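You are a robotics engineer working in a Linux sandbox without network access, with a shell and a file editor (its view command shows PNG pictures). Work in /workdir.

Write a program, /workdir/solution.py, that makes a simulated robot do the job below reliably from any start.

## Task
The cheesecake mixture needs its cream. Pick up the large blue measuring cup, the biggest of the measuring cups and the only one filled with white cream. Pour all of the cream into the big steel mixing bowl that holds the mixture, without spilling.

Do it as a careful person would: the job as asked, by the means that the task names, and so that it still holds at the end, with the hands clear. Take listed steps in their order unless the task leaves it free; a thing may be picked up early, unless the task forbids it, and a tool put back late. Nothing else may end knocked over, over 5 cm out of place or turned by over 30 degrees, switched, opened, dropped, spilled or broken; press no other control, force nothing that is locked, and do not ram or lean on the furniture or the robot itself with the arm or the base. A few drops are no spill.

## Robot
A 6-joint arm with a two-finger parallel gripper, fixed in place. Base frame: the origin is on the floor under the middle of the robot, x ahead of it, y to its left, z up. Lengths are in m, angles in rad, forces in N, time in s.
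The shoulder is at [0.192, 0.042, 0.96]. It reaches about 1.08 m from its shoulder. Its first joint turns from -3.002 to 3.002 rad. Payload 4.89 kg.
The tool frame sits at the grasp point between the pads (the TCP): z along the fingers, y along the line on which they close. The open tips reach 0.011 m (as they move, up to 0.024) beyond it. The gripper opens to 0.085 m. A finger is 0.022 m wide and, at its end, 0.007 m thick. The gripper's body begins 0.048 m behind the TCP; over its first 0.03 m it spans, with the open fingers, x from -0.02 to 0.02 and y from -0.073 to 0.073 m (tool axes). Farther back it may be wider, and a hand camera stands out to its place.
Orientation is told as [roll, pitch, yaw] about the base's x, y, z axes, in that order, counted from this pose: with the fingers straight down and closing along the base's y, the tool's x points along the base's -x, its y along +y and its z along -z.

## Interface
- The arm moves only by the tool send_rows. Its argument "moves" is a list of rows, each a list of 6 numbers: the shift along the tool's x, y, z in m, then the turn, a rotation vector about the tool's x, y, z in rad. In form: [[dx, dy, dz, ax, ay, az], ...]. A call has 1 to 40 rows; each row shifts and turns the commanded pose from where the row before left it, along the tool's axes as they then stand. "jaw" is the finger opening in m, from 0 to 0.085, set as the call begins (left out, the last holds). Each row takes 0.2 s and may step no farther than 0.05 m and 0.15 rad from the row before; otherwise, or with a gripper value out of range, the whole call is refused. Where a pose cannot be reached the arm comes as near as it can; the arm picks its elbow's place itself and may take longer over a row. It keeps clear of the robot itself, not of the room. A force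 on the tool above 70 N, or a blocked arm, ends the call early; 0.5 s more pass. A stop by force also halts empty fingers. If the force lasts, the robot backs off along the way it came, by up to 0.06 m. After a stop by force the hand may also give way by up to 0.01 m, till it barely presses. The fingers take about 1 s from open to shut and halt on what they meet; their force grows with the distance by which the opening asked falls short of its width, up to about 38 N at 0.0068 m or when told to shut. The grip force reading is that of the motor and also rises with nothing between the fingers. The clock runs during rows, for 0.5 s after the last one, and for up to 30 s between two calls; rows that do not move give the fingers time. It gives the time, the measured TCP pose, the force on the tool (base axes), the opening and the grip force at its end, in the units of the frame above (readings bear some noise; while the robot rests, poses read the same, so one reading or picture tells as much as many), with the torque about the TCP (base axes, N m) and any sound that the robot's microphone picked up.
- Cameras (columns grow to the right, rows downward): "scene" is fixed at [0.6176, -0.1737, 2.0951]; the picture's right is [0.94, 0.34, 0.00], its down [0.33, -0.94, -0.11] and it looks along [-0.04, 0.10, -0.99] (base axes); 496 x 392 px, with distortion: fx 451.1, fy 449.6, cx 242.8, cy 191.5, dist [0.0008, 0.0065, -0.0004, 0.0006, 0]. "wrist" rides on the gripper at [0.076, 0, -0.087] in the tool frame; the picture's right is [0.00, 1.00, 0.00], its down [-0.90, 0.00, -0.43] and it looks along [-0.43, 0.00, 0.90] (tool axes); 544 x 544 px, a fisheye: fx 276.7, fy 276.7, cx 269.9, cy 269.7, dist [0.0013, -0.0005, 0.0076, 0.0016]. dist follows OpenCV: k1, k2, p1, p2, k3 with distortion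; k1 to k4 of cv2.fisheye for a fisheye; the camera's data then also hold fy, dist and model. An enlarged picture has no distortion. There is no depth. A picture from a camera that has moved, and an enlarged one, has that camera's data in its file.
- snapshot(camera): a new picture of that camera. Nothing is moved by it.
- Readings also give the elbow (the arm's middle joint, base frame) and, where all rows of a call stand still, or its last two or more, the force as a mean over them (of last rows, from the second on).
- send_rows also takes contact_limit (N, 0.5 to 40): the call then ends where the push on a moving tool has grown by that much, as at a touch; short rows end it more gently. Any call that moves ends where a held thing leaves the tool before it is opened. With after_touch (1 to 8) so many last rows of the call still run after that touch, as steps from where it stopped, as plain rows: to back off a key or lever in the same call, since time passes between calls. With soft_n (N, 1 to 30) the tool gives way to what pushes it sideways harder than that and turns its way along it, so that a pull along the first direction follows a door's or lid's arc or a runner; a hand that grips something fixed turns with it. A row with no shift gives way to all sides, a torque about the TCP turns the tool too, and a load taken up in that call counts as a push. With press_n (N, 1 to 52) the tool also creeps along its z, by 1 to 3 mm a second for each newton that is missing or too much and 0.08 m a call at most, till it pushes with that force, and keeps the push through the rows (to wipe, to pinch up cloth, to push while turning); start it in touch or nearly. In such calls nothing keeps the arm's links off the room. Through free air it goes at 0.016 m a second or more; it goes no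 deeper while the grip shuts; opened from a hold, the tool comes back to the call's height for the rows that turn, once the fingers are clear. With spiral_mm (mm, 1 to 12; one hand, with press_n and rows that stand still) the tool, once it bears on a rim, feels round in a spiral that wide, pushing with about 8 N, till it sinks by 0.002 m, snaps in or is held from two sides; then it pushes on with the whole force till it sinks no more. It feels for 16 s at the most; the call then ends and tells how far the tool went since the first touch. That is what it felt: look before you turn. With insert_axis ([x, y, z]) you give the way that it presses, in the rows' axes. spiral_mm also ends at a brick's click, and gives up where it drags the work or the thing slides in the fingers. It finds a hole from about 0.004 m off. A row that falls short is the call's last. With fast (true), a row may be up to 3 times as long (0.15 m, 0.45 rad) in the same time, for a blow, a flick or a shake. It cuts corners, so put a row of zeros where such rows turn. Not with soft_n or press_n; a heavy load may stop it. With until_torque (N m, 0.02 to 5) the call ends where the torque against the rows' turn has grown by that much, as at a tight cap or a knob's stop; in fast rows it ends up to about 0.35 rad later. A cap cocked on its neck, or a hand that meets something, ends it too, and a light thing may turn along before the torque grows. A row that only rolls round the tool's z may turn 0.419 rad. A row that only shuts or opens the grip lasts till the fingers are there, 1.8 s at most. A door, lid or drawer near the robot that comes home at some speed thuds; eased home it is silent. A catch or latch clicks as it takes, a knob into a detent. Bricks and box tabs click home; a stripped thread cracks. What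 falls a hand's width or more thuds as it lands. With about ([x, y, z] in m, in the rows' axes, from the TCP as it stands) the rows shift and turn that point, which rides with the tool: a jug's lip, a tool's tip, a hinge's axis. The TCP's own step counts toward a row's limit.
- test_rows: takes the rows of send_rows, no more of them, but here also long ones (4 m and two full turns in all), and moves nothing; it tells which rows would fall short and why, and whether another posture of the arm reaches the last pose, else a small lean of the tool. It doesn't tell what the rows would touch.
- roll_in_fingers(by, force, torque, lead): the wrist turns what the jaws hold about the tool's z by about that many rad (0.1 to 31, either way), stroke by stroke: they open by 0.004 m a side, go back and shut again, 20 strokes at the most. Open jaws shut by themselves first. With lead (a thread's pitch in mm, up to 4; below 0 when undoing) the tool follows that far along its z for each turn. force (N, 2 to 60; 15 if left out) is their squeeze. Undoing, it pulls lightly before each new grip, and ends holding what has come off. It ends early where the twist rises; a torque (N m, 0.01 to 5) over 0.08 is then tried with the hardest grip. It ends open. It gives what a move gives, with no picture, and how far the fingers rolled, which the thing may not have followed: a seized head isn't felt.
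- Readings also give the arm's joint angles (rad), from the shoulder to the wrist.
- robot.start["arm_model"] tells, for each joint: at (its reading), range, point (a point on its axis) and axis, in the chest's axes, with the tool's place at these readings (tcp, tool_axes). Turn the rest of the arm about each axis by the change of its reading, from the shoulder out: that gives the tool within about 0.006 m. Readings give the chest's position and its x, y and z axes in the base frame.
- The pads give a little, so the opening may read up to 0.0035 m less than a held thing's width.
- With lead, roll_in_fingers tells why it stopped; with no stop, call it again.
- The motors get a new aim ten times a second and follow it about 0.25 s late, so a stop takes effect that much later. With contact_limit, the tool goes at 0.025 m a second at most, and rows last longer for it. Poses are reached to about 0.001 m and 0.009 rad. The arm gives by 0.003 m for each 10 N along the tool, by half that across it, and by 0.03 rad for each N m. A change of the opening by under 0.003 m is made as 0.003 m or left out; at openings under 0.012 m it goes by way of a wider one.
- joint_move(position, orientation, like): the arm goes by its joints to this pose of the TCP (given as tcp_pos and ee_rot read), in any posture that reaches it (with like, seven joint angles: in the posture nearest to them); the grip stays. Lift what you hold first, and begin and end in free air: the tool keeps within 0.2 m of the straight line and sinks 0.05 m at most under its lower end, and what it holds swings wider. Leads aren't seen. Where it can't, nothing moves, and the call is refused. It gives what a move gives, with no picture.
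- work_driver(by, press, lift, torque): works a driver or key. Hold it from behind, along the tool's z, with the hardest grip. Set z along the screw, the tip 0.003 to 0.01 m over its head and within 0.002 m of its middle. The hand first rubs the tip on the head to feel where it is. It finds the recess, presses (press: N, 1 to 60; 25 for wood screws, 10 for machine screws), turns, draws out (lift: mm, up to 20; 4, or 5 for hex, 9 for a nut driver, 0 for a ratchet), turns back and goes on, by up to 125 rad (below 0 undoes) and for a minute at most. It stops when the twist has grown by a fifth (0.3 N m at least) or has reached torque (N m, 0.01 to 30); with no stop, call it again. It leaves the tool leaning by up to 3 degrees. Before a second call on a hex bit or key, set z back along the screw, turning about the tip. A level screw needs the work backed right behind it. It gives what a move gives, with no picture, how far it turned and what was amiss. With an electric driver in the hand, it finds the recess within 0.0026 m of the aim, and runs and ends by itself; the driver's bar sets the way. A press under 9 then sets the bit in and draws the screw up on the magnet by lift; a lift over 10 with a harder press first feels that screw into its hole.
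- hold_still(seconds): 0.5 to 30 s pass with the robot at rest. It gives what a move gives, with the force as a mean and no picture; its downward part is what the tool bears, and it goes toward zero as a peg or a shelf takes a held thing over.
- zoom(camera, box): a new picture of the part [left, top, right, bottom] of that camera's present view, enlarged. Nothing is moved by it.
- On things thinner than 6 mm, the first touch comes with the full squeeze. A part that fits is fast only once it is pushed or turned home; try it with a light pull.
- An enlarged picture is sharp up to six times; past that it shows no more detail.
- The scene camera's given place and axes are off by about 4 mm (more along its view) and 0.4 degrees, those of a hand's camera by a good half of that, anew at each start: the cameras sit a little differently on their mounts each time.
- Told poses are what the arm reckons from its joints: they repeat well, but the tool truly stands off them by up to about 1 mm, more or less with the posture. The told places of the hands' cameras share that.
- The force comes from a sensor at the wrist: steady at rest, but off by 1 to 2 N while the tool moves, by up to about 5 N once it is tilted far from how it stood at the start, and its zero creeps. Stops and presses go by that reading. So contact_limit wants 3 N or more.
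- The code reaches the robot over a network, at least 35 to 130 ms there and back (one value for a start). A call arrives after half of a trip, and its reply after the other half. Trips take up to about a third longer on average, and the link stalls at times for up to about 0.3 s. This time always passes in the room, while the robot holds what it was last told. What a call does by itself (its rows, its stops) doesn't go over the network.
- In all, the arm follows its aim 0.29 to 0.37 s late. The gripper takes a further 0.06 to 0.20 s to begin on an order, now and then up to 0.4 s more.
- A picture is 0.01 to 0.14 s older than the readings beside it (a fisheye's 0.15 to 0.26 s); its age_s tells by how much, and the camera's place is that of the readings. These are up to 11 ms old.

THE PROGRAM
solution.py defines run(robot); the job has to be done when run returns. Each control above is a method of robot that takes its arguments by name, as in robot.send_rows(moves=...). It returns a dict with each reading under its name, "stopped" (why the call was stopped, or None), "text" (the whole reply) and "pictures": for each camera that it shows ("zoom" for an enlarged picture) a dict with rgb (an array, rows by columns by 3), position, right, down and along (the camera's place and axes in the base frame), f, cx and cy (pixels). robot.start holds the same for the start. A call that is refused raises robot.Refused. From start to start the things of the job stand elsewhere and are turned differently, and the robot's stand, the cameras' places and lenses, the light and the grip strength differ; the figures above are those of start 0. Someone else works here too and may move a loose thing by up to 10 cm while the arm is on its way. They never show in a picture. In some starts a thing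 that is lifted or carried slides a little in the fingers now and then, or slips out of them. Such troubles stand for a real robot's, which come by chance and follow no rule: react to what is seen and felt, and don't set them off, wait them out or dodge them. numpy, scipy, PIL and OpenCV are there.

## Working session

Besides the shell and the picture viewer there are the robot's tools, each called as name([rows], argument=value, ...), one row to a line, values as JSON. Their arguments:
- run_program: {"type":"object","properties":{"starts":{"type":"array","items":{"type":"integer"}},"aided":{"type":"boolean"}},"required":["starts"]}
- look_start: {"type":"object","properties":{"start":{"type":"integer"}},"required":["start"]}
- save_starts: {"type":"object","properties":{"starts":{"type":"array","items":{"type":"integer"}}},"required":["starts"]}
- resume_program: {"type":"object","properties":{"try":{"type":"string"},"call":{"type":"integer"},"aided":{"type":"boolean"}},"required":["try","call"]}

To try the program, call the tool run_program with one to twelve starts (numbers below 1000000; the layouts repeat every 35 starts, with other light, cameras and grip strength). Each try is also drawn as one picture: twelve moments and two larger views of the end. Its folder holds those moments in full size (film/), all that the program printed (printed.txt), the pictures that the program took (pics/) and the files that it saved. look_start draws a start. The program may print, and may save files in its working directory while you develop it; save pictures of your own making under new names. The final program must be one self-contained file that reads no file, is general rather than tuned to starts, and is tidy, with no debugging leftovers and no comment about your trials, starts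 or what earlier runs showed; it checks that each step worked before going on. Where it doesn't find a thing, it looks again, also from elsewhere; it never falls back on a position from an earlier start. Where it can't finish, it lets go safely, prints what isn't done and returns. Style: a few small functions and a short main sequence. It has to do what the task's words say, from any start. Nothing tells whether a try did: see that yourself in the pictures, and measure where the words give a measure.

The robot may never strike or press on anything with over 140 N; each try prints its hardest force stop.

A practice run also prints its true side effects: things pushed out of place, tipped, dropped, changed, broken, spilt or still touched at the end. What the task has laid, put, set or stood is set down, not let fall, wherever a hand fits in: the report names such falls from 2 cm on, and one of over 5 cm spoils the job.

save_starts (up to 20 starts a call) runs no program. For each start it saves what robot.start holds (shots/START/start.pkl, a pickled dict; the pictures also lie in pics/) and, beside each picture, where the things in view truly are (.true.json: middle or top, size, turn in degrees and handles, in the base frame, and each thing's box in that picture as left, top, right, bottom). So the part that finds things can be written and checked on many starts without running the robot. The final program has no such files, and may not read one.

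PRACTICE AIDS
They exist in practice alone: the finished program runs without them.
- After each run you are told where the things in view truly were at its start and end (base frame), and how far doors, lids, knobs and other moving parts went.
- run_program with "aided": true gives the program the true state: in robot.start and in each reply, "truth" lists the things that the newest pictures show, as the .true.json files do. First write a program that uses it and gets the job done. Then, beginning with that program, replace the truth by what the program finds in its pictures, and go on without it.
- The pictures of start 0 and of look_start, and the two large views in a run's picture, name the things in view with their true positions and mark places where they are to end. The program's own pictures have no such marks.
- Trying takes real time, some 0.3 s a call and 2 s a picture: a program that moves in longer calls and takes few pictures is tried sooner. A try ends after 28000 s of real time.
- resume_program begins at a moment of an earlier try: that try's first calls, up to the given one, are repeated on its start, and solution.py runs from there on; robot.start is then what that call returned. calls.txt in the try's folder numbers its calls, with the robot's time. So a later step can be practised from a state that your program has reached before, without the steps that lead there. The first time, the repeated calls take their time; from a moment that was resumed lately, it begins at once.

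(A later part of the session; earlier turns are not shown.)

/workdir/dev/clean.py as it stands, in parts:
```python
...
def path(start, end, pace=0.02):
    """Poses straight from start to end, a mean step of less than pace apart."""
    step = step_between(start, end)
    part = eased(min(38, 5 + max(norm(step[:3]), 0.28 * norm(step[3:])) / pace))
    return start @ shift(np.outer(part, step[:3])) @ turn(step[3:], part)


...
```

run_program(starts=[105,106,111,112,114,115,116,117,118,119,120,122], aided=true)

```text
start 105: the program ran to its end; ended at 125 s after 40 calls; force stops 1, the hardest at 101 N; side effects: hand mixer tipped; hand mixer was pushed out of place; mixing bowl was pushed out of place; mixer cord was pushed out of place; full cup is still touched; something was spilt; picture: runs/018_start105/film.png
truly, at the start (base frame, m): measuring cup middle [0.845, -0.254, 0.928], turned 13.0 degrees; steel mixing bowl middle [0.822, 0.154, 0.973], turned -90.0 degrees
truly, at the end (base frame, m): measuring cup middle [0.809, -0.197, 1.135], turned 90.0 degrees; steel mixing bowl middle [0.837, -0.104, 0.973], turned -129.0 degrees; mixer cord middle [0.883, -0.167, 0.913]; hob plus key middle [0.744, -0.058, 0.903], slid to -0.0 (shut 0.0, open 0.002); hob minus key middle [0.744, -0.03, 0.903], slid to -0.0 (shut 0.0, open 0.002); back right ring key middle [0.744, 0.007, 0.903], slid to -0.0 (shut 0.0, open 0.002); beater middle [0.602, 0.05, 0.994], turned -166.0 degrees; beater middle [0.607, 0.039, 0.961], turned -177.0 degrees; lid middle [1.03, -0.4, 1.031], turned -65.0 degrees; front right ring key middle [0.744, 0.033, 0.903], slid to -0.0 (shut 0.0, open 0.002); back left ring key middle [0.744, 0.059, 0.903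], slid to -0.0 (shut 0.0, open 0.002); silicone spatula middle [0.69, -0.38, 0.906], turned -90.0 degrees; double cream carton middle [1.03, -0.4, 0.966], turned -65.0 degrees; front left ring key middle [0.744, 0.085, 0.903], slid to -0.0 (shut 0.0, open 0.002); hand mixer middle [0.627, 0.169, 0.939], turned -75.0 degrees
truly, parts that move: back right ring key slides from 0 (shut) to 2 (open) mm: -0 at the start, -0 to -0 on the way, -0 at the end; hob minus key slides from 0 (shut) to 2 (open) mm: -0 at the start, -0 to -0 on the way, -0 at the end; hob plus key slides from 0 (shut) to 2 (open) mm: -0 at the start, -0 to -0 on the way, -0 at the end; hob power key slides from 0 (shut) to 2 (open) mm: -0 at the start, -0 to -0 on the way, -0 at the end; kitchen scale tare button slides from 0 (shut) to 2 (open) mm: -0 at the start, -0 to -0 on the way, -0 at the end; top baking drawer slides from 0 (shut) to 380 (open) mm: 0 at the start, 0 to 0 on the way, 0 at the end; front right ring key slides from 0 (shut) to 2 (open) mm: -0 at the start, -0 to -0 on the way, -0 at the end; back left ring key slides from 0 (shut) to 2 (open) mm: -0 at the start, -0 to -0 on the way, -0 at the end
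The cup has slipped out of the fingers.
Not finished: the controller broke the call off; the robot may have moved.

start 106: the program ran to its end; ended at 105 s after 31 calls; force stops 0; side effects: none; picture: runs/018_start106/film.png
truly, at the start (base frame, m): measuring cup middle [0.935, -0.248, 0.928], turned 177.0 degrees; steel mixing bowl middle [0.822, 0.204, 0.973], turned -90.0 degrees
truly, at the end (base frame, m): measuring cup middle [0.942, -0.261, 0.928], turned -178.0 degrees; steel mixing bowl middle [0.822, 0.204, 0.973], turned -90.0 degrees; lid middle [1.03, -0.35, 1.031], turned -65.0 degrees; double cream carton middle [1.03, -0.35, 0.966], turned -65.0 degrees; silicone spatula middle [0.69, -0.33, 0.906], turned -90.0 degrees; hob power key middle [0.744, -0.045, 0.903], slid to -0.0 (shut 0.0, open 0.002); mixer cord middle [0.88, -0.016, 0.909]; hob plus key middle [0.744, -0.008, 0.903], slid to -0.0 (shut 0.0, open 0.002); hob minus key middle [0.744, 0.02, 0.903], slid to -0.0 (shut 0.0, open 0.002); kitchen scale middle [0.85, -0.53, 0.909], turned -90.0 degrees; back right ring key middle [0.744, 0.057, 0.903], slid to -0.0 (shut 0.0, open 0.002); front right ring key middle [0.744, 0.083, 0.903], slid to -0.0 (shut 0.0, open 0.002); kitchen scale tare button middle [0.764, -0.585, 0.919], slid to -0.0 (shut 0.0, open 0.002); measuring jug middle [1.1, -0.52, 0.972], turned -110.0 degrees; back left ring key middle [0.744, 0.109, 0.903], slid to -0.0 (shut 0.0, open 0.002)
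truly, parts that move: cooker hood high fan button slides from 0 (shut) to 2 (open) mm: -0 at the start, -0 to -0 on the way, -0 at the end; cooker hood low fan button slides from 0 (shut) to 2 (open) mm: -0 at the start, -0 to -0 on the way, -0 at the end; cooker hood light button slides from 0 (shut) to 2 (open) mm: -0 at the start, -0 to -0 on the way, -0 at the end; hob plus key slides from 0 (shut) to 2 (open) mm: -0 at the start, -0 to -0 on the way, -0 at the end; hob minus key slides from 0 (shut) to 2 (open) mm: -0 at the start, -0 to -0 on the way, -0 at the end; hob power key slides from 0 (shut) to 2 (open) mm: -0 at the start, -0 to -0 on the way, -0 at the end; back right ring key slides from 0 (shut) to 2 (open) mm: -0 at the start, -0 to -0 on the way, -0 at the end; front right ring key slides from 0 (shut) to 2 (open) mm: -0 at the start, -0 to -0 on the way, -0 at the end
Not finished: the controller broke the call off; the robot may have moved.

start 111: the program ran to its end; ended at 87 s after 27 calls; force stops 1, the hardest at 77 N; side effects: full cup tipped; mixing bowl was pushed out of place; hand mixer was pushed out of place; full cup is still touched; picture: runs/018_start111/film.png
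truly, at the start (base frame, m): measuring cup middle [0.845, -0.362, 0.928], turned 56.0 degrees; steel mixing bowl middle [0.823, 0.104, 0.973], turned -90.0 degrees; beater middle [0.756, 0.209, 1.057], turned 19.0 degrees
truly, at the end (base frame, m): measuring cup middle [0.867, -0.159, 0.982], turned -1.0 degrees; steel mixing bowl middle [0.853, -0.113, 0.973], turned -123.0 degrees; mixer cord middle [0.892, -0.223, 0.909]; beater middle [0.849, 0.028, 1.057], turned 10.0 degrees; beater middle [0.813, 0.021, 1.057], turned 10.0 degrees; lid middle [1.03, -0.45, 1.031], turned -65.0 degrees; double cream carton middle [1.03, -0.45, 0.966], turned -65.0 degrees; hand mixer middle [0.81, 0.143, 1.002], turned -80.0 degrees; silicone spatula middle [0.69, -0.43, 0.906], turned -90.0 degrees; mixer plug middle [1.238, -0.33, 1.03], turned -90.0 degrees
truly, parts that move: back left ring key slides from 0 (shut) to 2 (open) mm: -0 at the start, -0 to -0 on the way, -0 at the end; front right ring key slides from 0 (shut) to 2 (open) mm: -0 at the start, -0 to -0 on the way, -0 at the end; cooker hood light button slides from 0 (shut) to 2 (open) mm: -0 at the start, -0 to -0 on the way, -0 at the end; cooker hood low fan button slides from 0 (shut) to 2 (open) mm: -0 at the start, -0 to -0 on the way, -0 at the end; cooker hood high fan button slides from 0 (shut) to 2 (open) mm: -0 at the start, -0 to -0 on the way, -0 at the end; back right ring key slides from 0 (shut) to 2 (open) mm: -0 at the start, -0 to -0 on the way, -0 at the end; hob minus key slides from 0 (shut) to 2 (open) mm: -0 at the start, -0 to -0 on the way, -0 at the end; hob plus key slides from 0 (shut) to 2 (open) mm: -0 at the start, -0 to -0 on the way, -0 at the end
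Not finished: the cup could not be set down and is still in the hand.

start 112: the program ran to its end; ended at 98 s after 31 calls; force stops 0; side effects: none; picture: runs/018_start112/film.png
truly, at the start (base frame, m): measuring cup middle [0.893, -0.357, 0.928], turned -124.0 degrees; steel mixing bowl middle [0.823, 0.154, 0.973], turned -90.0 degrees
truly, at the end (base frame, m): measuring cup middle [0.905, -0.359, 0.928], turned -122.0 degrees; steel mixing bowl middle [0.823, 0.154, 0.973], turned -90.0 degrees; lid middle [1.03, -0.4, 1.031], turned -65.0 degrees; double cream carton middle [1.03, -0.4, 0.966], turned -65.0 degrees; silicone spatula middle [0.69, -0.38, 0.906], turned -90.0 degrees; kitchen scale middle [0.85, -0.58, 0.909], turned -90.0 degrees; kitchen scale tare button middle [0.764, -0.635, 0.919], slid to -0.0 (shut 0.0, open 0.002); measuring jug middle [1.1, -0.57, 0.972], turned -110.0 degrees; hob power key middle [0.744, -0.095, 0.903], slid to -0.0 (shut 0.0, open 0.002); mixer cord middle [0.88, -0.066, 0.909]; mixer plug middle [1.238, -0.28, 1.03], turned -90.0 degrees; hob plus key middle [0.744, -0.058, 0.903], slid to -0.0 (shut 0.0, open 0.002); spoon middle [0.79, -0.735, 0.909], turned 2.0 degrees; hob minus key middle [0.744, -0.03, 0.903], slid to -0.0 (shut 0.0, open 0.002); dial middle [0.99, -0.75, 0.948], turned to 0.0 degrees (shut 0.0, open 355.0)
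truly, parts that move: cooker hood low fan button slides from 0 (shut) to 2 (open) mm: -0 at the start, -0 to -0 on the way, -0 at the end; cooker hood high fan button slides from 0 (shut) to 2 (open) mm: -0 at the start, -0 to -0 on the way, -0 at the end; cooker hood light button slides from 0 (shut) to 2 (open) mm: -0 at the start, -0 to -0 on the way, -0 at the end; back right ring key slides from 0 (shut) to 2 (open) mm: -0 at the start, -0 to -0 on the way, -0 at the end; front right ring key slides from 0 (shut) to 2 (open) mm: -0 at the start, -0 to -0 on the way, -0 at the end; hob minus key slides from 0 (shut) to 2 (open) mm: -0 at the start, -0 to -0 on the way, -0 at the end; hob plus key slides from 0 (shut) to 2 (open) mm: -0 at the start, -0 to -0 on the way, -0 at the end; hob power key slides from 0 (shut) to 2 (open) mm: -0 at the start, -0 to -0 on the way, -0 at the end
Not finished: the controller broke the call off; the robot may have moved.

start 114: the program ran to its end; ended at 81 s after 27 calls; force stops 1, the hardest at 80 N; side effects: full cup tipped; mixing bowl was pushed out of place; hand mixer was pushed out of place; mixing bowl is still touched; full cup is still touched; picture: runs/018_start114/film.png
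truly, at the start (base frame, m): measuring cup middle [0.87, -0.347, 0.928], turned 42.0 degrees; steel mixing bowl middle [0.823, 0.154, 0.973], turned -90.0 degrees
truly, at the end (base frame, m): measuring cup middle [0.898, -0.13, 0.982], turned -2.0 degrees; steel mixing bowl middle [0.883, -0.084, 0.973], turned -116.0 degrees; mixer cord middle [0.897, -0.193, 0.909]; beater middle [0.865, 0.052, 1.057], turned 13.0 degrees; beater middle [0.829, 0.044, 1.057], turned 13.0 degrees; lid middle [1.03, -0.4, 1.031], turned -65.0 degrees; double cream carton middle [1.03, -0.4, 0.966], turned -65.0 degrees; hand mixer middle [0.819, 0.165, 1.002], turned -77.0 degrees; mixer plug middle [1.238, -0.28, 1.03], turned -90.0 degrees; silicone spatula middle [0.69, -0.38, 0.906], turned -90.0 degrees; sweetener jar middle [1.157, 0.181, 1.001], turned -62.0 degrees; blue jar lid middle [1.157, 0.181, 1.084], turned -62.0 degrees; kitchen scale middle [0.85, -0.58, 0.909], turned -90.0 degrees
truly, parts that move: back right ring key slides from 0 (shut) to 2 (open) mm: -0 at the start, -0 to -0 on the way, -0 at the end; hob minus key slides from 0 (shut) to 2 (open) mm: -0 at the start, -0 to -0 on the way, -0 at the end; front right ring key slides from 0 (shut) to 2 (open) mm: -0 at the start, -0 to -0 on the way, -0 at the end; hob plus key slides from 0 (shut) to 2 (open) mm: -0 at the start, -0 to -0 on the way, -0 at the end; back left ring key slides from 0 (shut) to 2 (open) mm: -0 at the start, -0 to -0 on the way, -0 at the end; hob power key slides from 0 (shut) to 2 (open) mm: -0 at the start, -0 to -0 on the way, -0 at the end; front left ring key slides from 0 (shut) to 2 (open) mm: -0 at the start, -0 to -0 on the way, -0 at the end; cooker hood low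 fan button slides from 0 (shut) to 2 (open) mm: -0 at the start, -0 to -0 on the way, -0 at the end
Not finished: the cup could not be set down and is still in the hand.

start 115: the program ran to its end; ended at 81 s after 24 calls; force stops 1, the hardest at 92 N; side effects: hand mixer tipped; hand mixer was pushed out of place; mixing bowl was pushed out of place; mixer cord was pushed out of place; full cup is still touched; picture: runs/018_start115/film.png
truly, at the start (base frame, m): measuring cup middle [0.833, -0.215, 0.928], turned 138.0 degrees; steel mixing bowl middle [0.823, 0.204, 0.973], turned -90.0 degrees
truly, at the end (base frame, m): measuring cup middle [0.843, -0.187, 1.131], turned 160.0 degrees; steel mixing bowl middle [0.855, 0.06, 0.973], turned -92.0 degrees; mixer cord middle [0.888, -0.151, 0.912]; beater middle [0.625, 0.039, 0.993], turned -150.0 degrees; beater middle [0.634, 0.03, 0.96], turned -163.0 degrees; hob plus key middle [0.744, -0.008, 0.903], slid to -0.0 (shut 0.0, open 0.002); lid middle [1.03, -0.35, 1.031], turned -65.0 degrees; hob minus key middle [0.744, 0.02, 0.903], slid to -0.0 (shut 0.0, open 0.002); silicone spatula middle [0.689, -0.33, 0.906], turned -89.0 degrees; double cream carton middle [1.03, -0.35, 0.966], turned -65.0 degrees; hand mixer middle [0.618, 0.161, 0.94], turned -60.0 degrees; kitchen scale middle [0.85, -0.53, 0.909], turned -90.0 degrees; mixer plug middle [1.238, -0.23, 1.03], turned -90.0 degrees
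truly, parts that move: cooker hood high fan button slides from 0 (shut) to 2 (open) mm: -0 at the start, -0 to -0 on the way, -0 at the end; cooker hood low fan button slides from 0 (shut) to 2 (open) mm: -0 at the start, -0 to -0 on the way, -0 at the end; cooker hood light button slides from 0 (shut) to 2 (open) mm: -0 at the start, -0 to -0 on the way, -0 at the end; hob plus key slides from 0 (shut) to 2 (open) mm: -0 at the start, -0 to -0 on the way, -0 at the end; hob minus key slides from 0 (shut) to 2 (open) mm: -0 at the start, -0 to -0 on the way, -0 at the end; hob power key slides from 0 (shut) to 2 (open) mm: -0 at the start, -0 to -0 on the way, -0 at the end; back right ring key slides from 0 (shut) to 2 (open) mm: -0 at the start, -0 to -0 on the way, -0 at the end; front right ring key slides from 0 (shut) to 2 (open) mm: -0 at the start, -0 to -0 on the way, -0 at the end
The cup has slipped out of the fingers.
Not finished: the controller broke the call off; the robot may have moved.

start 116: the program ran to its end; ended at 121 s after 43 calls; force stops 1, the hardest at 80 N; side effects: full cup tipped; mixing bowl was pushed out of place; hand mixer was pushed out of place; full cup is still touched; beater is still touched; picture: runs/018_start116/film.png
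truly, at the start (base frame, m): measuring cup middle [0.96, -0.137, 0.928], turned 35.0 degrees; steel mixing bowl middle [0.722, 0.254, 0.973], turned -90.0 degrees; cooker hood high fan button middle [0.667, 0.065, 1.63], slid to -0.0 (shut 0.0, open 0.002); cooker hood low fan button middle [0.667, 0.1, 1.63], slid to -0.0 (shut 0.0, open 0.002)
truly, at the end (base frame, m): measuring cup middle [0.89, 0.032, 0.983], turned 30.0 degrees; steel mixing bowl middle [0.891, 0.046, 0.987], turned -126.0 degrees; beater middle [0.803, 0.171, 1.057], turned 22.0 degrees; mixer cord middle [0.808, -0.089, 0.909]; beater middle [0.769, 0.157, 1.057], turned 22.0 degrees; mixer plug middle [1.138, -0.18, 1.03], turned -90.0 degrees; hob plus key middle [0.644, 0.042, 0.903], slid to -0.0 (shut 0.0, open 0.002); hob minus key middle [0.644, 0.07, 0.903], slid to -0.0 (shut 0.0, open 0.002); hand mixer middle [0.74, 0.275, 1.002], turned -68.0 degrees; lid middle [0.93, -0.3, 1.031], turned -65.0 degrees; double cream carton middle [0.93, -0.3, 0.966], turned -65.0 degrees; back left ring key middle [0.644, 0.159, 0.903], slid to -0.0 (shut 0.0, open 0.002); front left ring key middle [0.644, 0.185, 0.903], slid to -0.0 (shut 0.0, open 0.002)
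truly, parts that move: cooker hood high fan button slides from 0 (shut) to 2 (open) mm: -0 at the start, -0 to -0 on the way, -0 at the end; cooker hood low fan button slides from 0 (shut) to 2 (open) mm: -0 at the start, -0 to -0 on the way, -0 at the end; hob plus key slides from 0 (shut) to 2 (open) mm: -0 at the start, -0 to -0 on the way, -0 at the end; hob power key slides from 0 (shut) to 2 (open) mm: -0 at the start, -0 to -0 on the way, -0 at the end; hob minus key slides from 0 (shut) to 2 (open) mm: -0 at the start, -0 to -0 on the way, -0 at the end; back right ring key slides from 0 (shut) to 2 (open) mm: -0 at the start, -0 to -0 on the way, -0 at the end; front right ring key slides from 0 (shut) to 2 (open) mm: -0 at the start, -0 to -0 on the way, -0 at the end; back left ring key slides from 0 (shut) to 2 (open) mm: -0 at the start, -0 to -0 on the way, -0 at the end
Not finished: the cup could not be set down and is still in the hand.

start 117: the program ran to its end; ended at 180 s after 53 calls; force stops 0; side effects: none; picture: runs/018_start117/film.png
truly, at the start (base frame, m): measuring cup middle [0.96, -0.139, 0.928], turned 20.0 degrees; steel mixing bowl middle [0.722, 0.254, 0.973], turned -90.0 degrees
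truly, at the end (base frame, m): measuring cup middle [0.928, -0.115, 0.928], turned 75.0 degrees; steel mixing bowl middle [0.722, 0.254, 0.973], turned -90.0 degrees; silicone spatula middle [0.59, -0.28, 0.906], turned -90.0 degrees; hob power key middle [0.644, 0.005, 0.903], slid to -0.0 (shut 0.0, open 0.002); hob plus key middle [0.644, 0.042, 0.903], slid to -0.0 (shut 0.0, open 0.002); top baking drawer middle [0.495, -0.135, 0.756], slid to 0.0 (shut 0.0, open 0.38); hob minus key middle [0.644, 0.07, 0.903], slid to -0.0 (shut 0.0, open 0.002)
truly, parts that move: hob power key slides from 0 (shut) to 2 (open) mm: -0 at the start, -0 to -0 on the way, -0 at the end; hob plus key slides from 0 (shut) to 2 (open) mm: -0 at the start, -0 to -0 on the way, -0 at the end; top baking drawer slides from 0 (shut) to 380 (open) mm: 0 at the start, 0 to 0 on the way, 0 at the end; hob minus key slides from 0 (shut) to 2 (open) mm: -0 at the start, -0 to -0 on the way, -0 at the end; back right ring key slides from 0 (shut) to 2 (open) mm: -0 at the start, -0 to -0 on the way, -0 at the end; front right ring key slides from 0 (shut) to 2 (open) mm: -0 at the start, -0 to -0 on the way, -0 at the end; back left ring key slides from 0 (shut) to 2 (open) mm: -0 at the start, -0 to -0 on the way, -0 at the end; cooker hood high fan button slides from 0 (shut) to 2 (open) mm: -0 at the start, -0 to -0 on the way, -0 at the end
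The cream is in the bowl and the cup stands on the worktop.

start 118: the program ran to its end; ended at 102 s after 31 calls; force stops 0; side effects: none; picture: runs/018_start118/film.png
truly, at the start (base frame, m): measuring cup middle [0.892, -0.211, 0.928], turned -134.0 degrees; steel mixing bowl middle [0.823, 0.204, 0.973], turned -90.0 degrees
truly, at the end (base frame, m): measuring cup middle [0.897, -0.216, 0.928], turned -128.0 degrees; steel mixing bowl middle [0.823, 0.204, 0.973], turned -90.0 degrees; lid middle [1.03, -0.35, 1.031], turned -65.0 degrees; double cream carton middle [1.03, -0.35, 0.966], turned -65.0 degrees; silicone spatula middle [0.69, -0.33, 0.906], turned -90.0 degrees; mixer cord middle [0.88, -0.016, 0.909]; hob power key middle [0.744, -0.045, 0.903], slid to -0.0 (shut 0.0, open 0.002); hob plus key middle [0.744, -0.008, 0.903], slid to -0.0 (shut 0.0, open 0.002); hob minus key middle [0.744, 0.02, 0.903], slid to -0.0 (shut 0.0, open 0.002); kitchen scale middle [0.85, -0.53, 0.909], turned -90.0 degrees; mixer plug middle [1.238, -0.23, 1.03], turned -90.0 degrees; back right ring key middle [0.744, 0.057, 0.903], slid to -0.0 (shut 0.0, open 0.002); measuring jug middle [1.1, -0.52, 0.972], turned -110.0 degrees; front right ring key middle [0.744, 0.083, 0.903], slid to -0.0 (shut 0.0, open 0.002); back left ring key middle [0.744, 0.109, 0.903], slid to -0.0 (shut 0.0, open 0.002)
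truly, parts that move: cooker hood high fan button slides from 0 (shut) to 2 (open) mm: -0 at the start, -0 to -0 on the way, -0 at the end; cooker hood low fan button slides from 0 (shut) to 2 (open) mm: -0 at the start, -0 to -0 on the way, -0 at the end; cooker hood light button slides from 0 (shut) to 2 (open) mm: -0 at the start, -0 to -0 on the way, -0 at the end; hob plus key slides from 0 (shut) to 2 (open) mm: -0 at the start, -0 to -0 on the way, -0 at the end; hob minus key slides from 0 (shut) to 2 (open) mm: -0 at the start, -0 to -0 on the way, -0 at the end; hob power key slides from 0 (shut) to 2 (open) mm: -0 at the start, -0 to -0 on the way, -0 at the end; back right ring key slides from 0 (shut) to 2 (open) mm: -0 at the start, -0 to -0 on the way, -0 at the end; front right ring key slides from 0 (shut) to 2 (open) mm: -0 at the start, -0 to -0 on the way, -0 at the end
Not finished: the controller broke the call off; the robot may have moved.

start 119: the program ran to its end; ended at 104 s after 31 calls; force stops 0; side effects: none; picture: runs/018_start119/film.png
truly, at the start (base frame, m): measuring cup middle [0.839, -0.345, 0.928], turned 160.0 degrees; steel mixing bowl middle [0.822, 0.154, 0.973], turned -90.0 degrees
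truly, at the end (base frame, m): measuring cup middle [0.845, -0.347, 0.928], turned 168.0 degrees; steel mixing bowl middle [0.822, 0.154, 0.973], turned -90.0 degrees; silicone spatula middle [0.69, -0.38, 0.906], turned -90.0 degrees; lid middle [1.03, -0.4, 1.031], turned -65.0 degrees; double cream carton middle [1.03, -0.4, 0.966], turned -65.0 degrees; hob power key middle [0.744, -0.095, 0.903], slid to -0.0 (shut 0.0, open 0.002); kitchen scale middle [0.85, -0.58, 0.909], turned -90.0 degrees; hob plus key middle [0.744, -0.058, 0.903], slid to -0.0 (shut 0.0, open 0.002); mixer cord middle [0.88, -0.066, 0.909]; kitchen scale tare button middle [0.764, -0.635, 0.919], slid to -0.0 (shut 0.0, open 0.002); hob minus key middle [0.744, -0.03, 0.903], slid to -0.0 (shut 0.0, open 0.002); back right ring key middle [0.744, 0.007, 0.903], slid to -0.0 (shut 0.0, open 0.002); front right ring key middle [0.744, 0.033, 0.903], slid to -0.0 (shut 0.0, open 0.002)
truly, parts that move: hob power key slides from 0 (shut) to 2 (open) mm: -0 at the start, -0 to -0 on the way, -0 at the end; cooker hood low fan button slides from 0 (shut) to 2 (open) mm: -0 at the start, -0 to -0 on the way, -0 at the end; cooker hood high fan button slides from 0 (shut) to 2 (open) mm: -0 at the start, -0 to -0 on the way, -0 at the end; cooker hood light button slides from 0 (shut) to 2 (open) mm: -0 at the start, -0 to -0 on the way, -0 at the end; back right ring key slides from 0 (shut) to 2 (open) mm: -0 at the start, -0 to -0 on the way, -0 at the end; front right ring key slides from 0 (shut) to 2 (open) mm: -0 at the start, -0 to -0 on the way, -0 at the end; hob minus key slides from 0 (shut) to 2 (open) mm: -0 at the start, -0 to -0 on the way, -0 at the end; back left ring key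 slides from 0 (shut) to 2 (open) mm: -0 at the start, -0 to -0 on the way, -0 at the end
Not finished: the controller broke the call off; the robot may have moved.

start 120: the program ran to its end; ended at 102 s after 31 calls; force stops 0; side effects: none; picture: runs/018_start120/film.png
truly, at the start (base frame, m): measuring cup middle [0.917, -0.184, 0.928], turned -159.0 degrees; steel mixing bowl middle [0.773, 0.204, 0.973], turned -90.0 degrees
truly, at the end (base frame, m): measuring cup middle [0.924, -0.176, 0.928], turned -153.0 degrees; steel mixing bowl middle [0.773, 0.204, 0.973], turned -90.0 degrees; lid middle [0.98, -0.35, 1.031], turned -65.0 degrees; double cream carton middle [0.98, -0.35, 0.966], turned -65.0 degrees; mixer cord middle [0.83, -0.016, 0.909]; mixer plug middle [1.188, -0.23, 1.03], turned -90.0 degrees; silicone spatula middle [0.64, -0.33, 0.906], turned -90.0 degrees; hob minus key middle [0.694, 0.02, 0.903], slid to -0.0 (shut 0.0, open 0.002); back right ring key middle [0.694, 0.057, 0.903], slid to -0.0 (shut 0.0, open 0.002); front right ring key middle [0.694, 0.083, 0.903], slid to -0.0 (shut 0.0, open 0.002); kitchen scale middle [0.8, -0.53, 0.909], turned -90.0 degrees; measuring jug middle [1.05, -0.52, 0.972], turned -110.0 degrees; back left ring key middle [0.694, 0.109, 0.903], slid to -0.0 (shut 0.0, open 0.002); front left ring key middle [0.694, 0.135, 0.903], slid to -0.0 (shut 0.0, open 0.002)
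truly, parts that move: hob power key slides from 0 (shut) to 2 (open) mm: -0 at the start, -0 to -0 on the way, -0 at the end; top baking drawer slides from 0 (shut) to 380 (open) mm: 0 at the start, 0 to 0 on the way, 0 at the end; hob plus key slides from 0 (shut) to 2 (open) mm: -0 at the start, -0 to -0 on the way, -0 at the end; cooker hood high fan button slides from 0 (shut) to 2 (open) mm: -0 at the start, -0 to -0 on the way, -0 at the end; cooker hood low fan button slides from 0 (shut) to 2 (open) mm: -0 at the start, -0 to -0 on the way, -0 at the end; cooker hood light button slides from 0 (shut) to 2 (open) mm: -0 at the start, -0 to -0 on the way, -0 at the end; hob minus key slides from 0 (shut) to 2 (open) mm: -0 at the start, -0 to -0 on the way, -0 at the end; back right ring key slides from 0 (shut) to 2 (open) mm: -0 at the start, -0 to -0 on the way, -0 at the end
Not finished: the controller broke the call off; the robot may have moved.

start 122: the program ran to its end; ended at 92 s after 29 calls; force stops 1, the hardest at 100 N; side effects: mixing bowl tipped; hand mixer tipped; full cup tipped; spilled 34 ml or g; mixing bowl was pushed out of place; hand mixer was pushed out of place; picture: runs/018_start122/film.png
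truly, at the start (base frame, m): measuring cup middle [0.816, -0.226, 0.928], turned 139.0 degrees; steel mixing bowl middle [0.773, 0.154, 0.973], turned -90.0 degrees
truly, at the end (base frame, m): measuring cup middle [0.821, -0.097, 0.954], turned -175.0 degrees; steel mixing bowl middle [0.887, -0.074, 1.006], turned -117.0 degrees; mixer cord middle [0.83, -0.146, 0.909]; hob power key middle [0.694, -0.095, 0.903], slid to -0.0 (shut 0.0, open 0.002); hob plus key middle [0.694, -0.058, 0.903], slid to -0.0 (shut 0.0, open 0.002); beater middle [0.704, 0.015, 0.965], turned -89.0 degrees; beater middle [0.67, 0.026, 0.967], turned -64.0 degrees; front right ring key middle [0.694, 0.033, 0.903], slid to -0.0 (shut 0.0, open 0.002); back left ring key middle [0.694, 0.059, 0.903], slid to -0.0 (shut 0.0, open 0.002); front left ring key middle [0.694, 0.085, 0.903], slid to -0.0 (shut 0.0, open 0.002); hand mixer middle [0.729, 0.137, 1.01], turned -112.0 degrees; beater eject button middle [0.734, 0.137, 1.095], slid to -0.0 (shut 0.0, open 0.005); mixer speed switch middle [0.745, 0.174, 1.065], slid to -0.0 (shut 0.0, open 0.021); silicone spatula middle [0.64, -0.38, 0.906], turned -90.0 degrees; double cream carton middle [0.98, -0.4, 0.966], turned -65.0 degrees; lid middle [0.98, -0.4, 1.031], turned -65.0 degrees
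truly, parts that move: beater eject button slides from 0 (shut) to 5 (open) mm: -0 at the start, -0 to -0 on the way, -0 at the end; mixer speed switch slides from 0 (shut) to 21 (open) mm: -0 at the start, -0 to -0 on the way, -0 at the end; back left ring key slides from 0 (shut) to 2 (open) mm: -0 at the start, -0 to -0 on the way, -0 at the end; front right ring key slides from 0 (shut) to 2 (open) mm: -0 at the start, -0 to -0 on the way, -0 at the end; back right ring key slides from 0 (shut) to 2 (open) mm: -0 at the start, -0 to -0 on the way, -0 at the end; hob minus key slides from 0 (shut) to 2 (open) mm: -0 at the start, -0 to -0 on the way, -0 at the end; hob plus key slides from 0 (shut) to 2 (open) mm: -0 at the start, -0 to -0 on the way, -0 at the end; hob power key slides from 0 (shut) to 2 (open) mm: -0 at the start, -0 to -0 on the way, -0 at the end
Not finished: the cup could not be set down and is still in the hand.
```

```bash
cd /workdir && cut -c1-260 runs/018_start111/log.txt | tail -16; echo; cut -c1-260 runs/018_start106/log.txt | tail -14; tail -4 runs/018_start106/calls.txt | cut -c1-300; echo; cut -c1-200 runs/017_start28/log.txt | grep move | tail -16
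```

```text
14 move 1 40.7 [0.8742, -0.35, 0.9738] [0.4, -2.9, 1.3] 0.0067 36.6  [-0.23, 0.07, 0.18]
15 move 11 43.7 [0.8742, -0.3336, 1.0012] [0.8, -3.0, -1.8] 0.0067 36.6  [0.0, -0.14, 0.16]
16 move 17 47.9 [0.8701, -0.3312, 1.1584] [0.2, -2.7, -1.7] 0.0067 36.8  [0.02, -0.13, 0.19]
17 scene ([0.846, -0.362, 1.134], 50.0, 2)
    find_cup [ 0.8468 -0.3648  1.1345] [ 0.  0. 51.]
18 scene ([0.846, -0.362, 1.134], 50.0, 2)
    find_bowl [0.8249 0.0982 1.042 ]
19 move 40 57.7 [0.8719, 0.2046, 1.1902] [0.8, -2.5, -2.0] 0.0067 36.8  [0.01, -0.12, 0.27]
20 scene ([0.863, 0.167, 1.166], 74.0, 2)
    find_bowl [0.8249 0.1012 1.042 ]
21 move 40 66.7 [0.8501, 0.1202, 1.2296] [1.3, -1.0, -1.3] 0.0067 35.9  [-0.08, -0.09, 0.08]
22 move 39 79.1 [0.8917, -0.1655, 0.9999] [-0.3, -0.1, 5.0] 0.0067 35.8 {'stopped': 'stopped in row 25: the force on the tool passed its limit at 77 N (the readings are from after the stop); the commanded pose is now the measured one', 'stops so far': '1, the 
23 move 39 81.2 [0.8907, -0.1736, 1.0015] [0.7, -1.5, 4.3] 0.0067 35.5 {'stopped': "stopped in row 7: the force on the tool changed by as much as was asked; the commanded pose now lies on the row's line, as far along as the tool got", 'stops so far': '1, the h
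24 move 39 83.0 [0.8902, -0.175, 1.0008] [2.8, -1.4, 1.5] 0.0067 35.1 {'stopped': "stopped in row 5: the force on the tool changed by as much as was asked; the commanded pose now lies on the row's line, as far along as the tool got", 'stops so far': '1, the ha
25 move 39 85.0 [0.8896, -0.1799, 1.0006] [0.6, -1.2, -0.8] 0.0067 36.0 {'stopped': "stopped in row 7: the force on the tool changed by as much as was asked; the commanded pose now lies on the row's line, as far along as the tool got", 'stops so far': '1, the 
26 move 39 86.9 [0.8888, -0.1826, 1.0] [0.7, -1.1, -0.9] 0.0067 35.6 {'stopped': "stopped in row 6: the force on the tool changed by as much as was asked; the commanded pose now lies on the row's line, as far along as the tool got", 'stops so far': '1, the har

19 move 31 54.3 [0.8026, 0.039, 1.1579] [1.5, -2.2, 0.0] 0.0067 29.2  [-0.15, 0.28, 0.31]
20 scene ([0.829, 0.08, 1.132], -116.0, 3)
    find_bowl [0.8281 0.209  1.042 ]
21 move 40 63.3 [0.803, 0.1296, 1.1891] [1.8, -1.6, 0.8] 0.0067 28.2  [0.05, 0.25, 0.2]
22 move 37 77.9 [0.8293, -0.0468, 1.4009] [1.5, -1.5, 0.4] 0.0067 28.4  [0.02, 0.03, -0.07]
23 move 27 84.1 [0.8295, -0.2383, 1.1581] [1.7, -0.3, -0.4] 0.0067 28.7  [0.04, 0.06, -0.21]
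24 scene ([0.879, -0.243, 1.134], -180.0, 1)
    find_cup [ 0.8823 -0.238   1.1344] [   0.    0. -177.]
25 move 18 89.3 [0.8899, -0.2567, 1.0012] [1.7, -0.2, -0.2] 0.0067 28.6  [0.06, 0.11, -0.23]
26 move 17 93.5 [0.9054, -0.261, 0.9756] [1.0, 0.2, 1.5] 0.0067 28.4  [-0.04, -0.09, -0.25]
27 move 1 95.3 [0.9054, -0.2611, 0.9757] [1.3, 0.7, -0.6] 0.0361 0.1  [-0.05, 0.04, -0.25]
28 move 15 99.2 [0.8904, -0.2564, 0.9512] [1.7, 0.7, -0.2] 0.0361 0.0  [-0.03, 0.11, -0.27]
29 move 9 101.8 [0.8447, -0.2039, 0.9795] [1.7, 0.1, -0.6] 0.0361 0.1  [-0.03, 0.07, -0.22]
30 move 13 105.2 [0.8289, -0.2398, 1.1596] [1.7, -0.3, -0.4] 0.0361 0.1  [-0.01, 0.0, -0.23]
27 95.3 s send_rows
28 99.2 s send_rows
29 101.8 s send_rows
30 105.2 s send_rows

19 move 26 53.6 [0.7904, -0.0676, 1.1582] [-0.1, 0.5, 0.3] 0.0066 21.5  [-0.1, 0.23, -0.1]
21 move 40 62.5 [0.8148, 0.0227, 1.1896] [0.3, 0.7, 1.1] 0.0066 21.6  [-0.02, 0.19, -0.1]
22 move 40 71.2 [0.8416, 0.1224, 1.1571] [0.2, 1.0, 1.9] 0.0066 21.9  [0.1, 0.25, -0.11]
23 move 15 74.8 [0.8416, 0.1224, 1.1571] [0.4, 1.0, 2.0] 0.0066 21.1  [0.1, 0.27, -0.12]
24 move 40 83.5 [0.7905, -0.0667, 1.1593] [-0.1, 0.9, 1.4] 0.0066 21.7  [-0.06, 0.24, -0.14]
25 move 26 89.4 [0.8566, -0.2992, 1.1571] [0.1, 1.3, 3.2] 0.0066 21.3  [0.24, 0.43, -0.13]
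27 move 18 94.5 [0.9411, -0.3244, 1.0016] [-0.5, 0.9, 3.3] 0.0066 21.2  [0.24, 0.45, -0.05]
28 move 17 98.6 [0.9574, -0.3242, 0.9753] [-0.8, 1.0, 5.6] 0.0066 21.4  [0.26, 0.07, -0.14]
29 move 1 100.0 [0.9575, -0.3241, 0.9732] [-0.2, 1.2, 3.2] 0.036 0.0  [0.19, 0.36, -0.08]
30 move 16 103.9 [0.9416, -0.3241, 0.9514] [0.4, 1.7, 2.6] 0.036 0.0  [0.08, 0.28, -0.2]
31 move 8 106.2 [0.8828, -0.2876, 0.9799] [0.7, 0.6, 2.6] 0.036 0.0  [0.14, 0.3, -0.08]
32 move 13 109.5 [0.8706, -0.2831, 1.1601] [0.2, 1.0, 1.9] 0.036 0.1  [0.06, 0.18, -0.12]
33 move 21 114.4 [0.8706, -0.25, 1.0805] [0.6, 0.9, 1.3] 0.0851 0.0  [-0.05, 0.16, -0.11]
35 move 21 121.2 [0.6939, -0.0813, 1.4711] [-0.6, -0.6, 1.4] 0.0851 0.0  [-0.1, 0.22, -0.03]
36 move 0 123.2 [0.5939, 0.0036, 1.2802] [0.1, -0.8, -1.0] 0.0851 0.0  [0.2, -0.01, -0.01]
37 move 21 128.1 [0.2591, -0.2926, 1.1602] [0.5, 0.5, 0.2] 0.0851 0.1  [-0.06, 0.08, -0.01]
```

View /workdir/runs/018_start111/film.png

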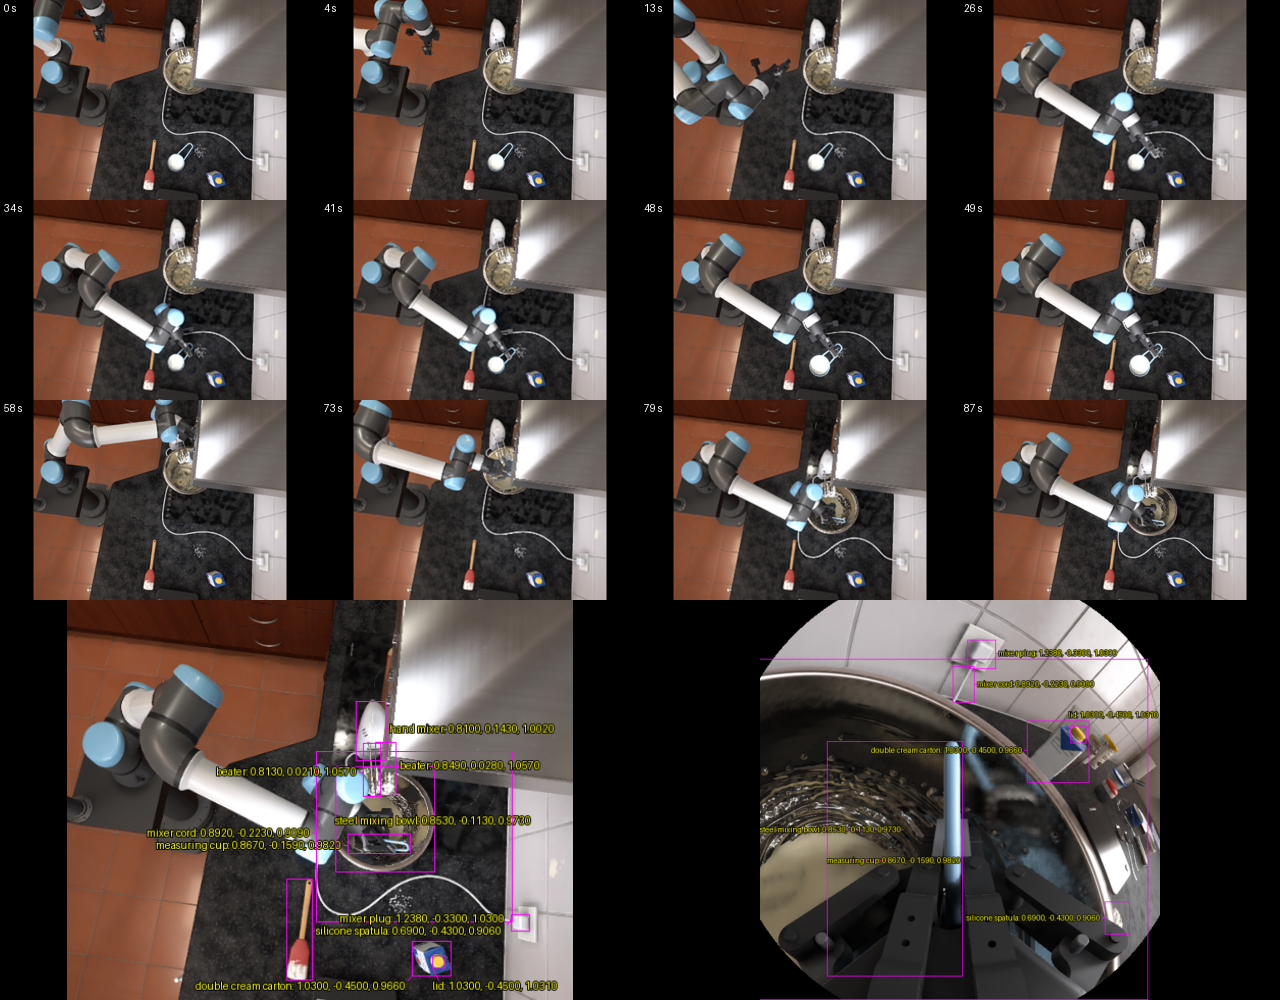

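```bash
cd /workdir; sed -n 19,24p runs/018_start106/calls.txt | cut -c1-200; ls -la --time-style=full-iso runs/018_start106 | head -12; for d in runs/018_start*; do echo $d $(grep -A2 -E "find_bowl" $d/log.txt | tail -2 | awk '{print $1,$3,$4}'); done; ls -la --time-style=full-iso runs/017_start2/film.png runs/017_start30/film.png runs/016_start5/film.png dev/v1/clean.py solution.py; ls runs/018_start106/pics | head -30; diff dev/v1/clean.py dev/clean.py | head -90
```

```text
19 54.3 s send_rows
20 54.4 s snapshot
21 63.3 s send_rows
22 77.9 s send_rows
23 84.1 s send_rows
24 84.2 s snapshot
total 8724
drwxr-xr-x  4 agent agent    4096 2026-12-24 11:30:53.687449033 +0000 .
drwxr-xr-x 65 agent agent    4096 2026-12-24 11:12:57.775409709 +0000 ..
-rw-r--r--  1 agent agent     582 1970-01-01 00:00:00.000000000 +0000 calls.txt
drwxr-xr-x  2 agent agent    4096 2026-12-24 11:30:53.663449032 +0000 film
-rw-r--r--  1 agent agent 1500653 1970-01-01 00:00:00.000000000 +0000 film.png
-rw-r--r--  1 agent agent    2957 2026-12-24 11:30:14.418256037 +0000 log.txt
-rw-r--r--  1 agent agent 7358381 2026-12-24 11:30:14.421472426 +0000 out.pkl
drwxr-xr-x  2 agent agent    4096 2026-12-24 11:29:37.751557312 +0000 pics
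-rw-r--r--  1 agent agent      75 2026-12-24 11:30:14.418256037 +0000 printed.txt
-rw-r--r--  1 agent agent   38281 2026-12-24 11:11:15.417869336 +0000 solution.py
runs/018_start105 37 40 109.0 38 34 120.8
runs/018_start106 21 40 63.3 22 37 77.9
runs/018_start111 21 40 66.7 22 39 79.1
runs/018_start112 21 40 59.6 22 34 73.1
runs/018_start114 21 40 62.4 22 40 73.9
runs/018_start115 21 40 64.3 22 36 76.3
runs/018_start116 37 40 102.6 38 36 114.7
runs/018_start117 37 40 108.9 38 40 117.6
runs/018_start118 21 40 62.6 22 34 76.1
runs/018_start119 21 40 61.5 22 39 77.3
runs/018_start120 21 40 62.1 22 33 76.4
runs/018_start122 23 40 71.2 24 34 83.0
-rw-r--r-- 1 agent agent   35418 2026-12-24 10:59:00.024488059 +0000 dev/v1/clean.py
-rw-r--r-- 1 agent agent 1408077 1970-01-01 00:00:00.000000000 +0000 runs/016_start5/film.png
-rw-r--r-- 1 agent agent 1542335 1970-01-01 00:00:00.000000000 +0000 runs/017_start2/film.png
-rw-r--r-- 1 agent agent 1552695 1970-01-01 00:00:00.000000000 +0000 runs/017_start30/film.png
-rw-r--r-- 1 agent agent   38281 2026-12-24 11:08:46.922281787 +0000 solution.py
000_scene.json
000_scene.png
000_wrist.json
000_wrist.png
002_scene.json
002_scene.png
003_scene.json
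003_scene.png
009_wrist.json
009_wrist.png
012_scene.json
012_scene.png
014_wrist.json
014_wrist.png
023_scene.json
023_scene.png
024_scene.json
024_scene.png
027_scene.json
027_scene.png
036_scene.json
036_scene.png
391c391
<         self.base, self.home = self.level.base, self.tool
---
>         self.base = self.level.base
576,577c576,577
<         cups = shift(0.005 * Z) @ path(room.cup, place, 0.2)
<         if cost > least or headroom(room, cup_shape(cups[1:]), 0.005).min() < 0:
---
>         cups = shift(0.005 * Z) @ path(room.cup, place, 0.04)
>         if cost > least or headroom(room, cup_shape(cups[3:]), 0.005).min() < 0:
579c579
<         tools = np.array([raised(arm, room.cup), room.cup, *cups, raised(arm, place)])[:, None] @ grips
---
>         tools = np.array([raised(arm, room.cup), room.cup, *cups[::-4], raised(arm, place)])[:, None] @ grips
600c600,601
<     if not (arm.line_to(raised(arm, arm.tool)) and arm.swing_to(tool, posture, jaw=0.085)):
---
>     arm.swing_to(tool, posture, jaw=0.085)
>     if arm.state["stopped"]:
661c662
<     require(agreement > 0.3 and is_near(cup, room.cup, 0.016, 0.2), "the cup has been moved")
---
>     require(agreement > 0.36 and is_near(cup, room.cup, 0.016, 0.2), "the cup has been moved")
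678a680,689
> def move_cup(arm, room, cups, rest=2):
>     """Take the held cup through poses; tells whether it got there and is still held."""
>     if not arm.holding:
>         return False
>     arrived = arm.follow(cups @ room.grip, rest)
>     if not arm.holding:
>         print("The cup has slipped out of the fingers.")
>     return arrived and arm.holding
> 
> 
680,682c691
<     """Bring the held cup to a pose; tells whether it got there and is still held."""
<     cups = path(arm.tool @ inv(room.grip), cup, 0.015)
<     return arm.holding and arm.follow(cups @ room.grip, rest=2) and arm.holding
---
>     return move_cup(arm, room, path(arm.tool @ inv(room.grip), cup, 0.015))
698,700c707,710
<     for cup in (room.cup, place):
<         require(carry_to(arm, room, shift(0.006 * Z) @ cup), "the cup did not come along")
<     room.cup = place
---
>     lift = shift(0.006 * Z)
>     arrived = carry_to(arm, room, lift @ room.cup) and carry_to(arm, room, lift @ place)
>     room.cup = place if arrived else inv(lift) @ arm.tool @ inv(grip)
>     require(arrived, "the cup did not come along")
719c729
<             room.poured = arm.follow(cups @ room.grip, rest=25)
---
>             room.poured = move_cup(arm, room, cups, rest=25)
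726,729c736
<     """Stand the cup at its place and let go, if it is in the hand."""
<     if arm.holding and arm.tool[2, 3] > LOOK_HEIGHT and carry_to(arm, room, raised(arm, room.cup)):
<         allow_for_slide(arm, room)
<         carry_to(arm, room, shift(HOVER * Z) @ room.cup)
---
>     """Stand the cup at its place if it is in the hand, and lift the hand clear."""
731,738c738,749
<         if not arm.holding:
<             return
<         standing = room.cup @ way_in(room.grip)[2]
<         arm.line_to(shift(-0.004 * Z) @ standing, pace=0.006, contact_limit=5)
<         if is_near(arm.tool, standing, 0.012, 0.12):
<             let_go(arm, room)
<             return
<     raise Unfinished("the cup could not be set down and is still in the hand")
---
>         if arm.tool[2, 3] > LOOK_HEIGHT and carry_to(arm, room, raised(arm, room.cup)):
>             allow_for_slide(arm, room)
>             carry_to(arm, room, shift(HOVER * Z) @ room.cup)
>         if arm.tool[2, 3] < LOOK_HEIGHT and arm.holding:
>             standing = room.cup @ way_in(room.grip)[2]
>             arm.line_to(shift(-0.004 * Z) @ standing, pace=0.006, contact_limit=5)
>             if is_near(arm.tool, standing, 0.012, 0.12):
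>                 let_go(arm, room)
>     if arm.holding:
>         raise Unfinished("the cup could not be set down and is still in the hand")
>     if arm.tool[2, 3] < LOOK_HEIGHT - 0.01:
>         arm.line_to(raised(arm, room.cup) @ room.grip)
765a777
>     home = raised(arm, arm.tool)  # low enough to swing out from it under the cooker hood
766a779
>         arm.line_to(home)
769c782
<         arm.swing_to(raised(arm, arm.home), arm.hanging)
---
>         arm.swing_to(home, arm.hanging)
```

```bash
cd /workdir && python3 - <<'EOF'
import glob,os
for d in sorted(glob.glob('runs/01[678]_*')):
    f=sorted(glob.glob(d+'/pics/*.png')); t=[os.path.getmtime(x) for x in f]
    print(d[5:],[round(b-a) for a,b in zip(t[1:],t[2:])])
EOF
```

```text
016_start22 [0, 0, 0, 0, 0, 0, 0, 0, 0, 0, 0, 0, 0]
016_start3 [0, 0, 0, 0, 0, 0, 0, 0, 0, 0, 0, 0, 0, 0, 0, 0, 0]
016_start31 [0, 0, 0, 0, 0, 0, 0, 0, 0, 0, 0, 0, 0]
016_start5 [0, 0, 0, 0, 0, 0, 0, 0, 0, 0, 0, 0, 0, 0, 0, 0, 0]
017_start16 [0, 0, 0, 0, 0, 0, 0, 0, 0, 0, 0, 0, 0]
017_start2 [0, 0, 0, 0, 0, 0, 0, 0, 0, 0]
017_start25 [0, 0, 0, 0, 0, 0, 0, 0, 0, 0, 0, 0, 0]
017_start28 [0, 0, 0, 0, 0, 0, 0, 0, 0, 0]
017_start29 [0, 0, 0, 0, 0, 0, 0, 0, 0, 0, 0, 0, 0]
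017_start30 [0, 0, 0, 0, 0, 0, 0, 0, 0, 0, 0, 0, 0]
017_start4 [0, 0, 0, 0, 0, 0, 0, 0, 0, 0, 0, 0, 0]
017_start8 [0, 0, 0, 0, 0, 0, 0, 0, 0, 0, 0, 0, 0]
018_start105 [0, 0, 0, 0, 0, 0, 0, 0, 0, 0, 0]
018_start106 [0, 0, 0, 0, 0, 0, 0, 0, 0]
018_start111 [0, 0, 0, 0, 0, 0, 0, 0]
018_start112 [0, 0, 0, 0, 0, 0, 0, 0, 0]
018_start114 [0, 0, 0, 0, 0, 0, 0, 0]
018_start115 [0, 0, 0, 0, 0, 0, 0, 0]
018_start116 [0, 0, 0, 0, 0, 0, 0, 0, 0, 0, 0]
018_start117 [0, 0, 0, 0, 0, 0, 0, 0, 0, 0, 0, 0, 0]
018_start118 [0, 0, 0, 0, 0, 0, 0, 0, 0]
018_start119 [0, 0, 0, 0, 0, 0, 0, 0, 0]
018_start120 [0, 0, 0, 0, 0, 0, 0, 0, 0]
018_start122 [0, 0, 0, 0, 0, 0, 0, 0, 0]
```

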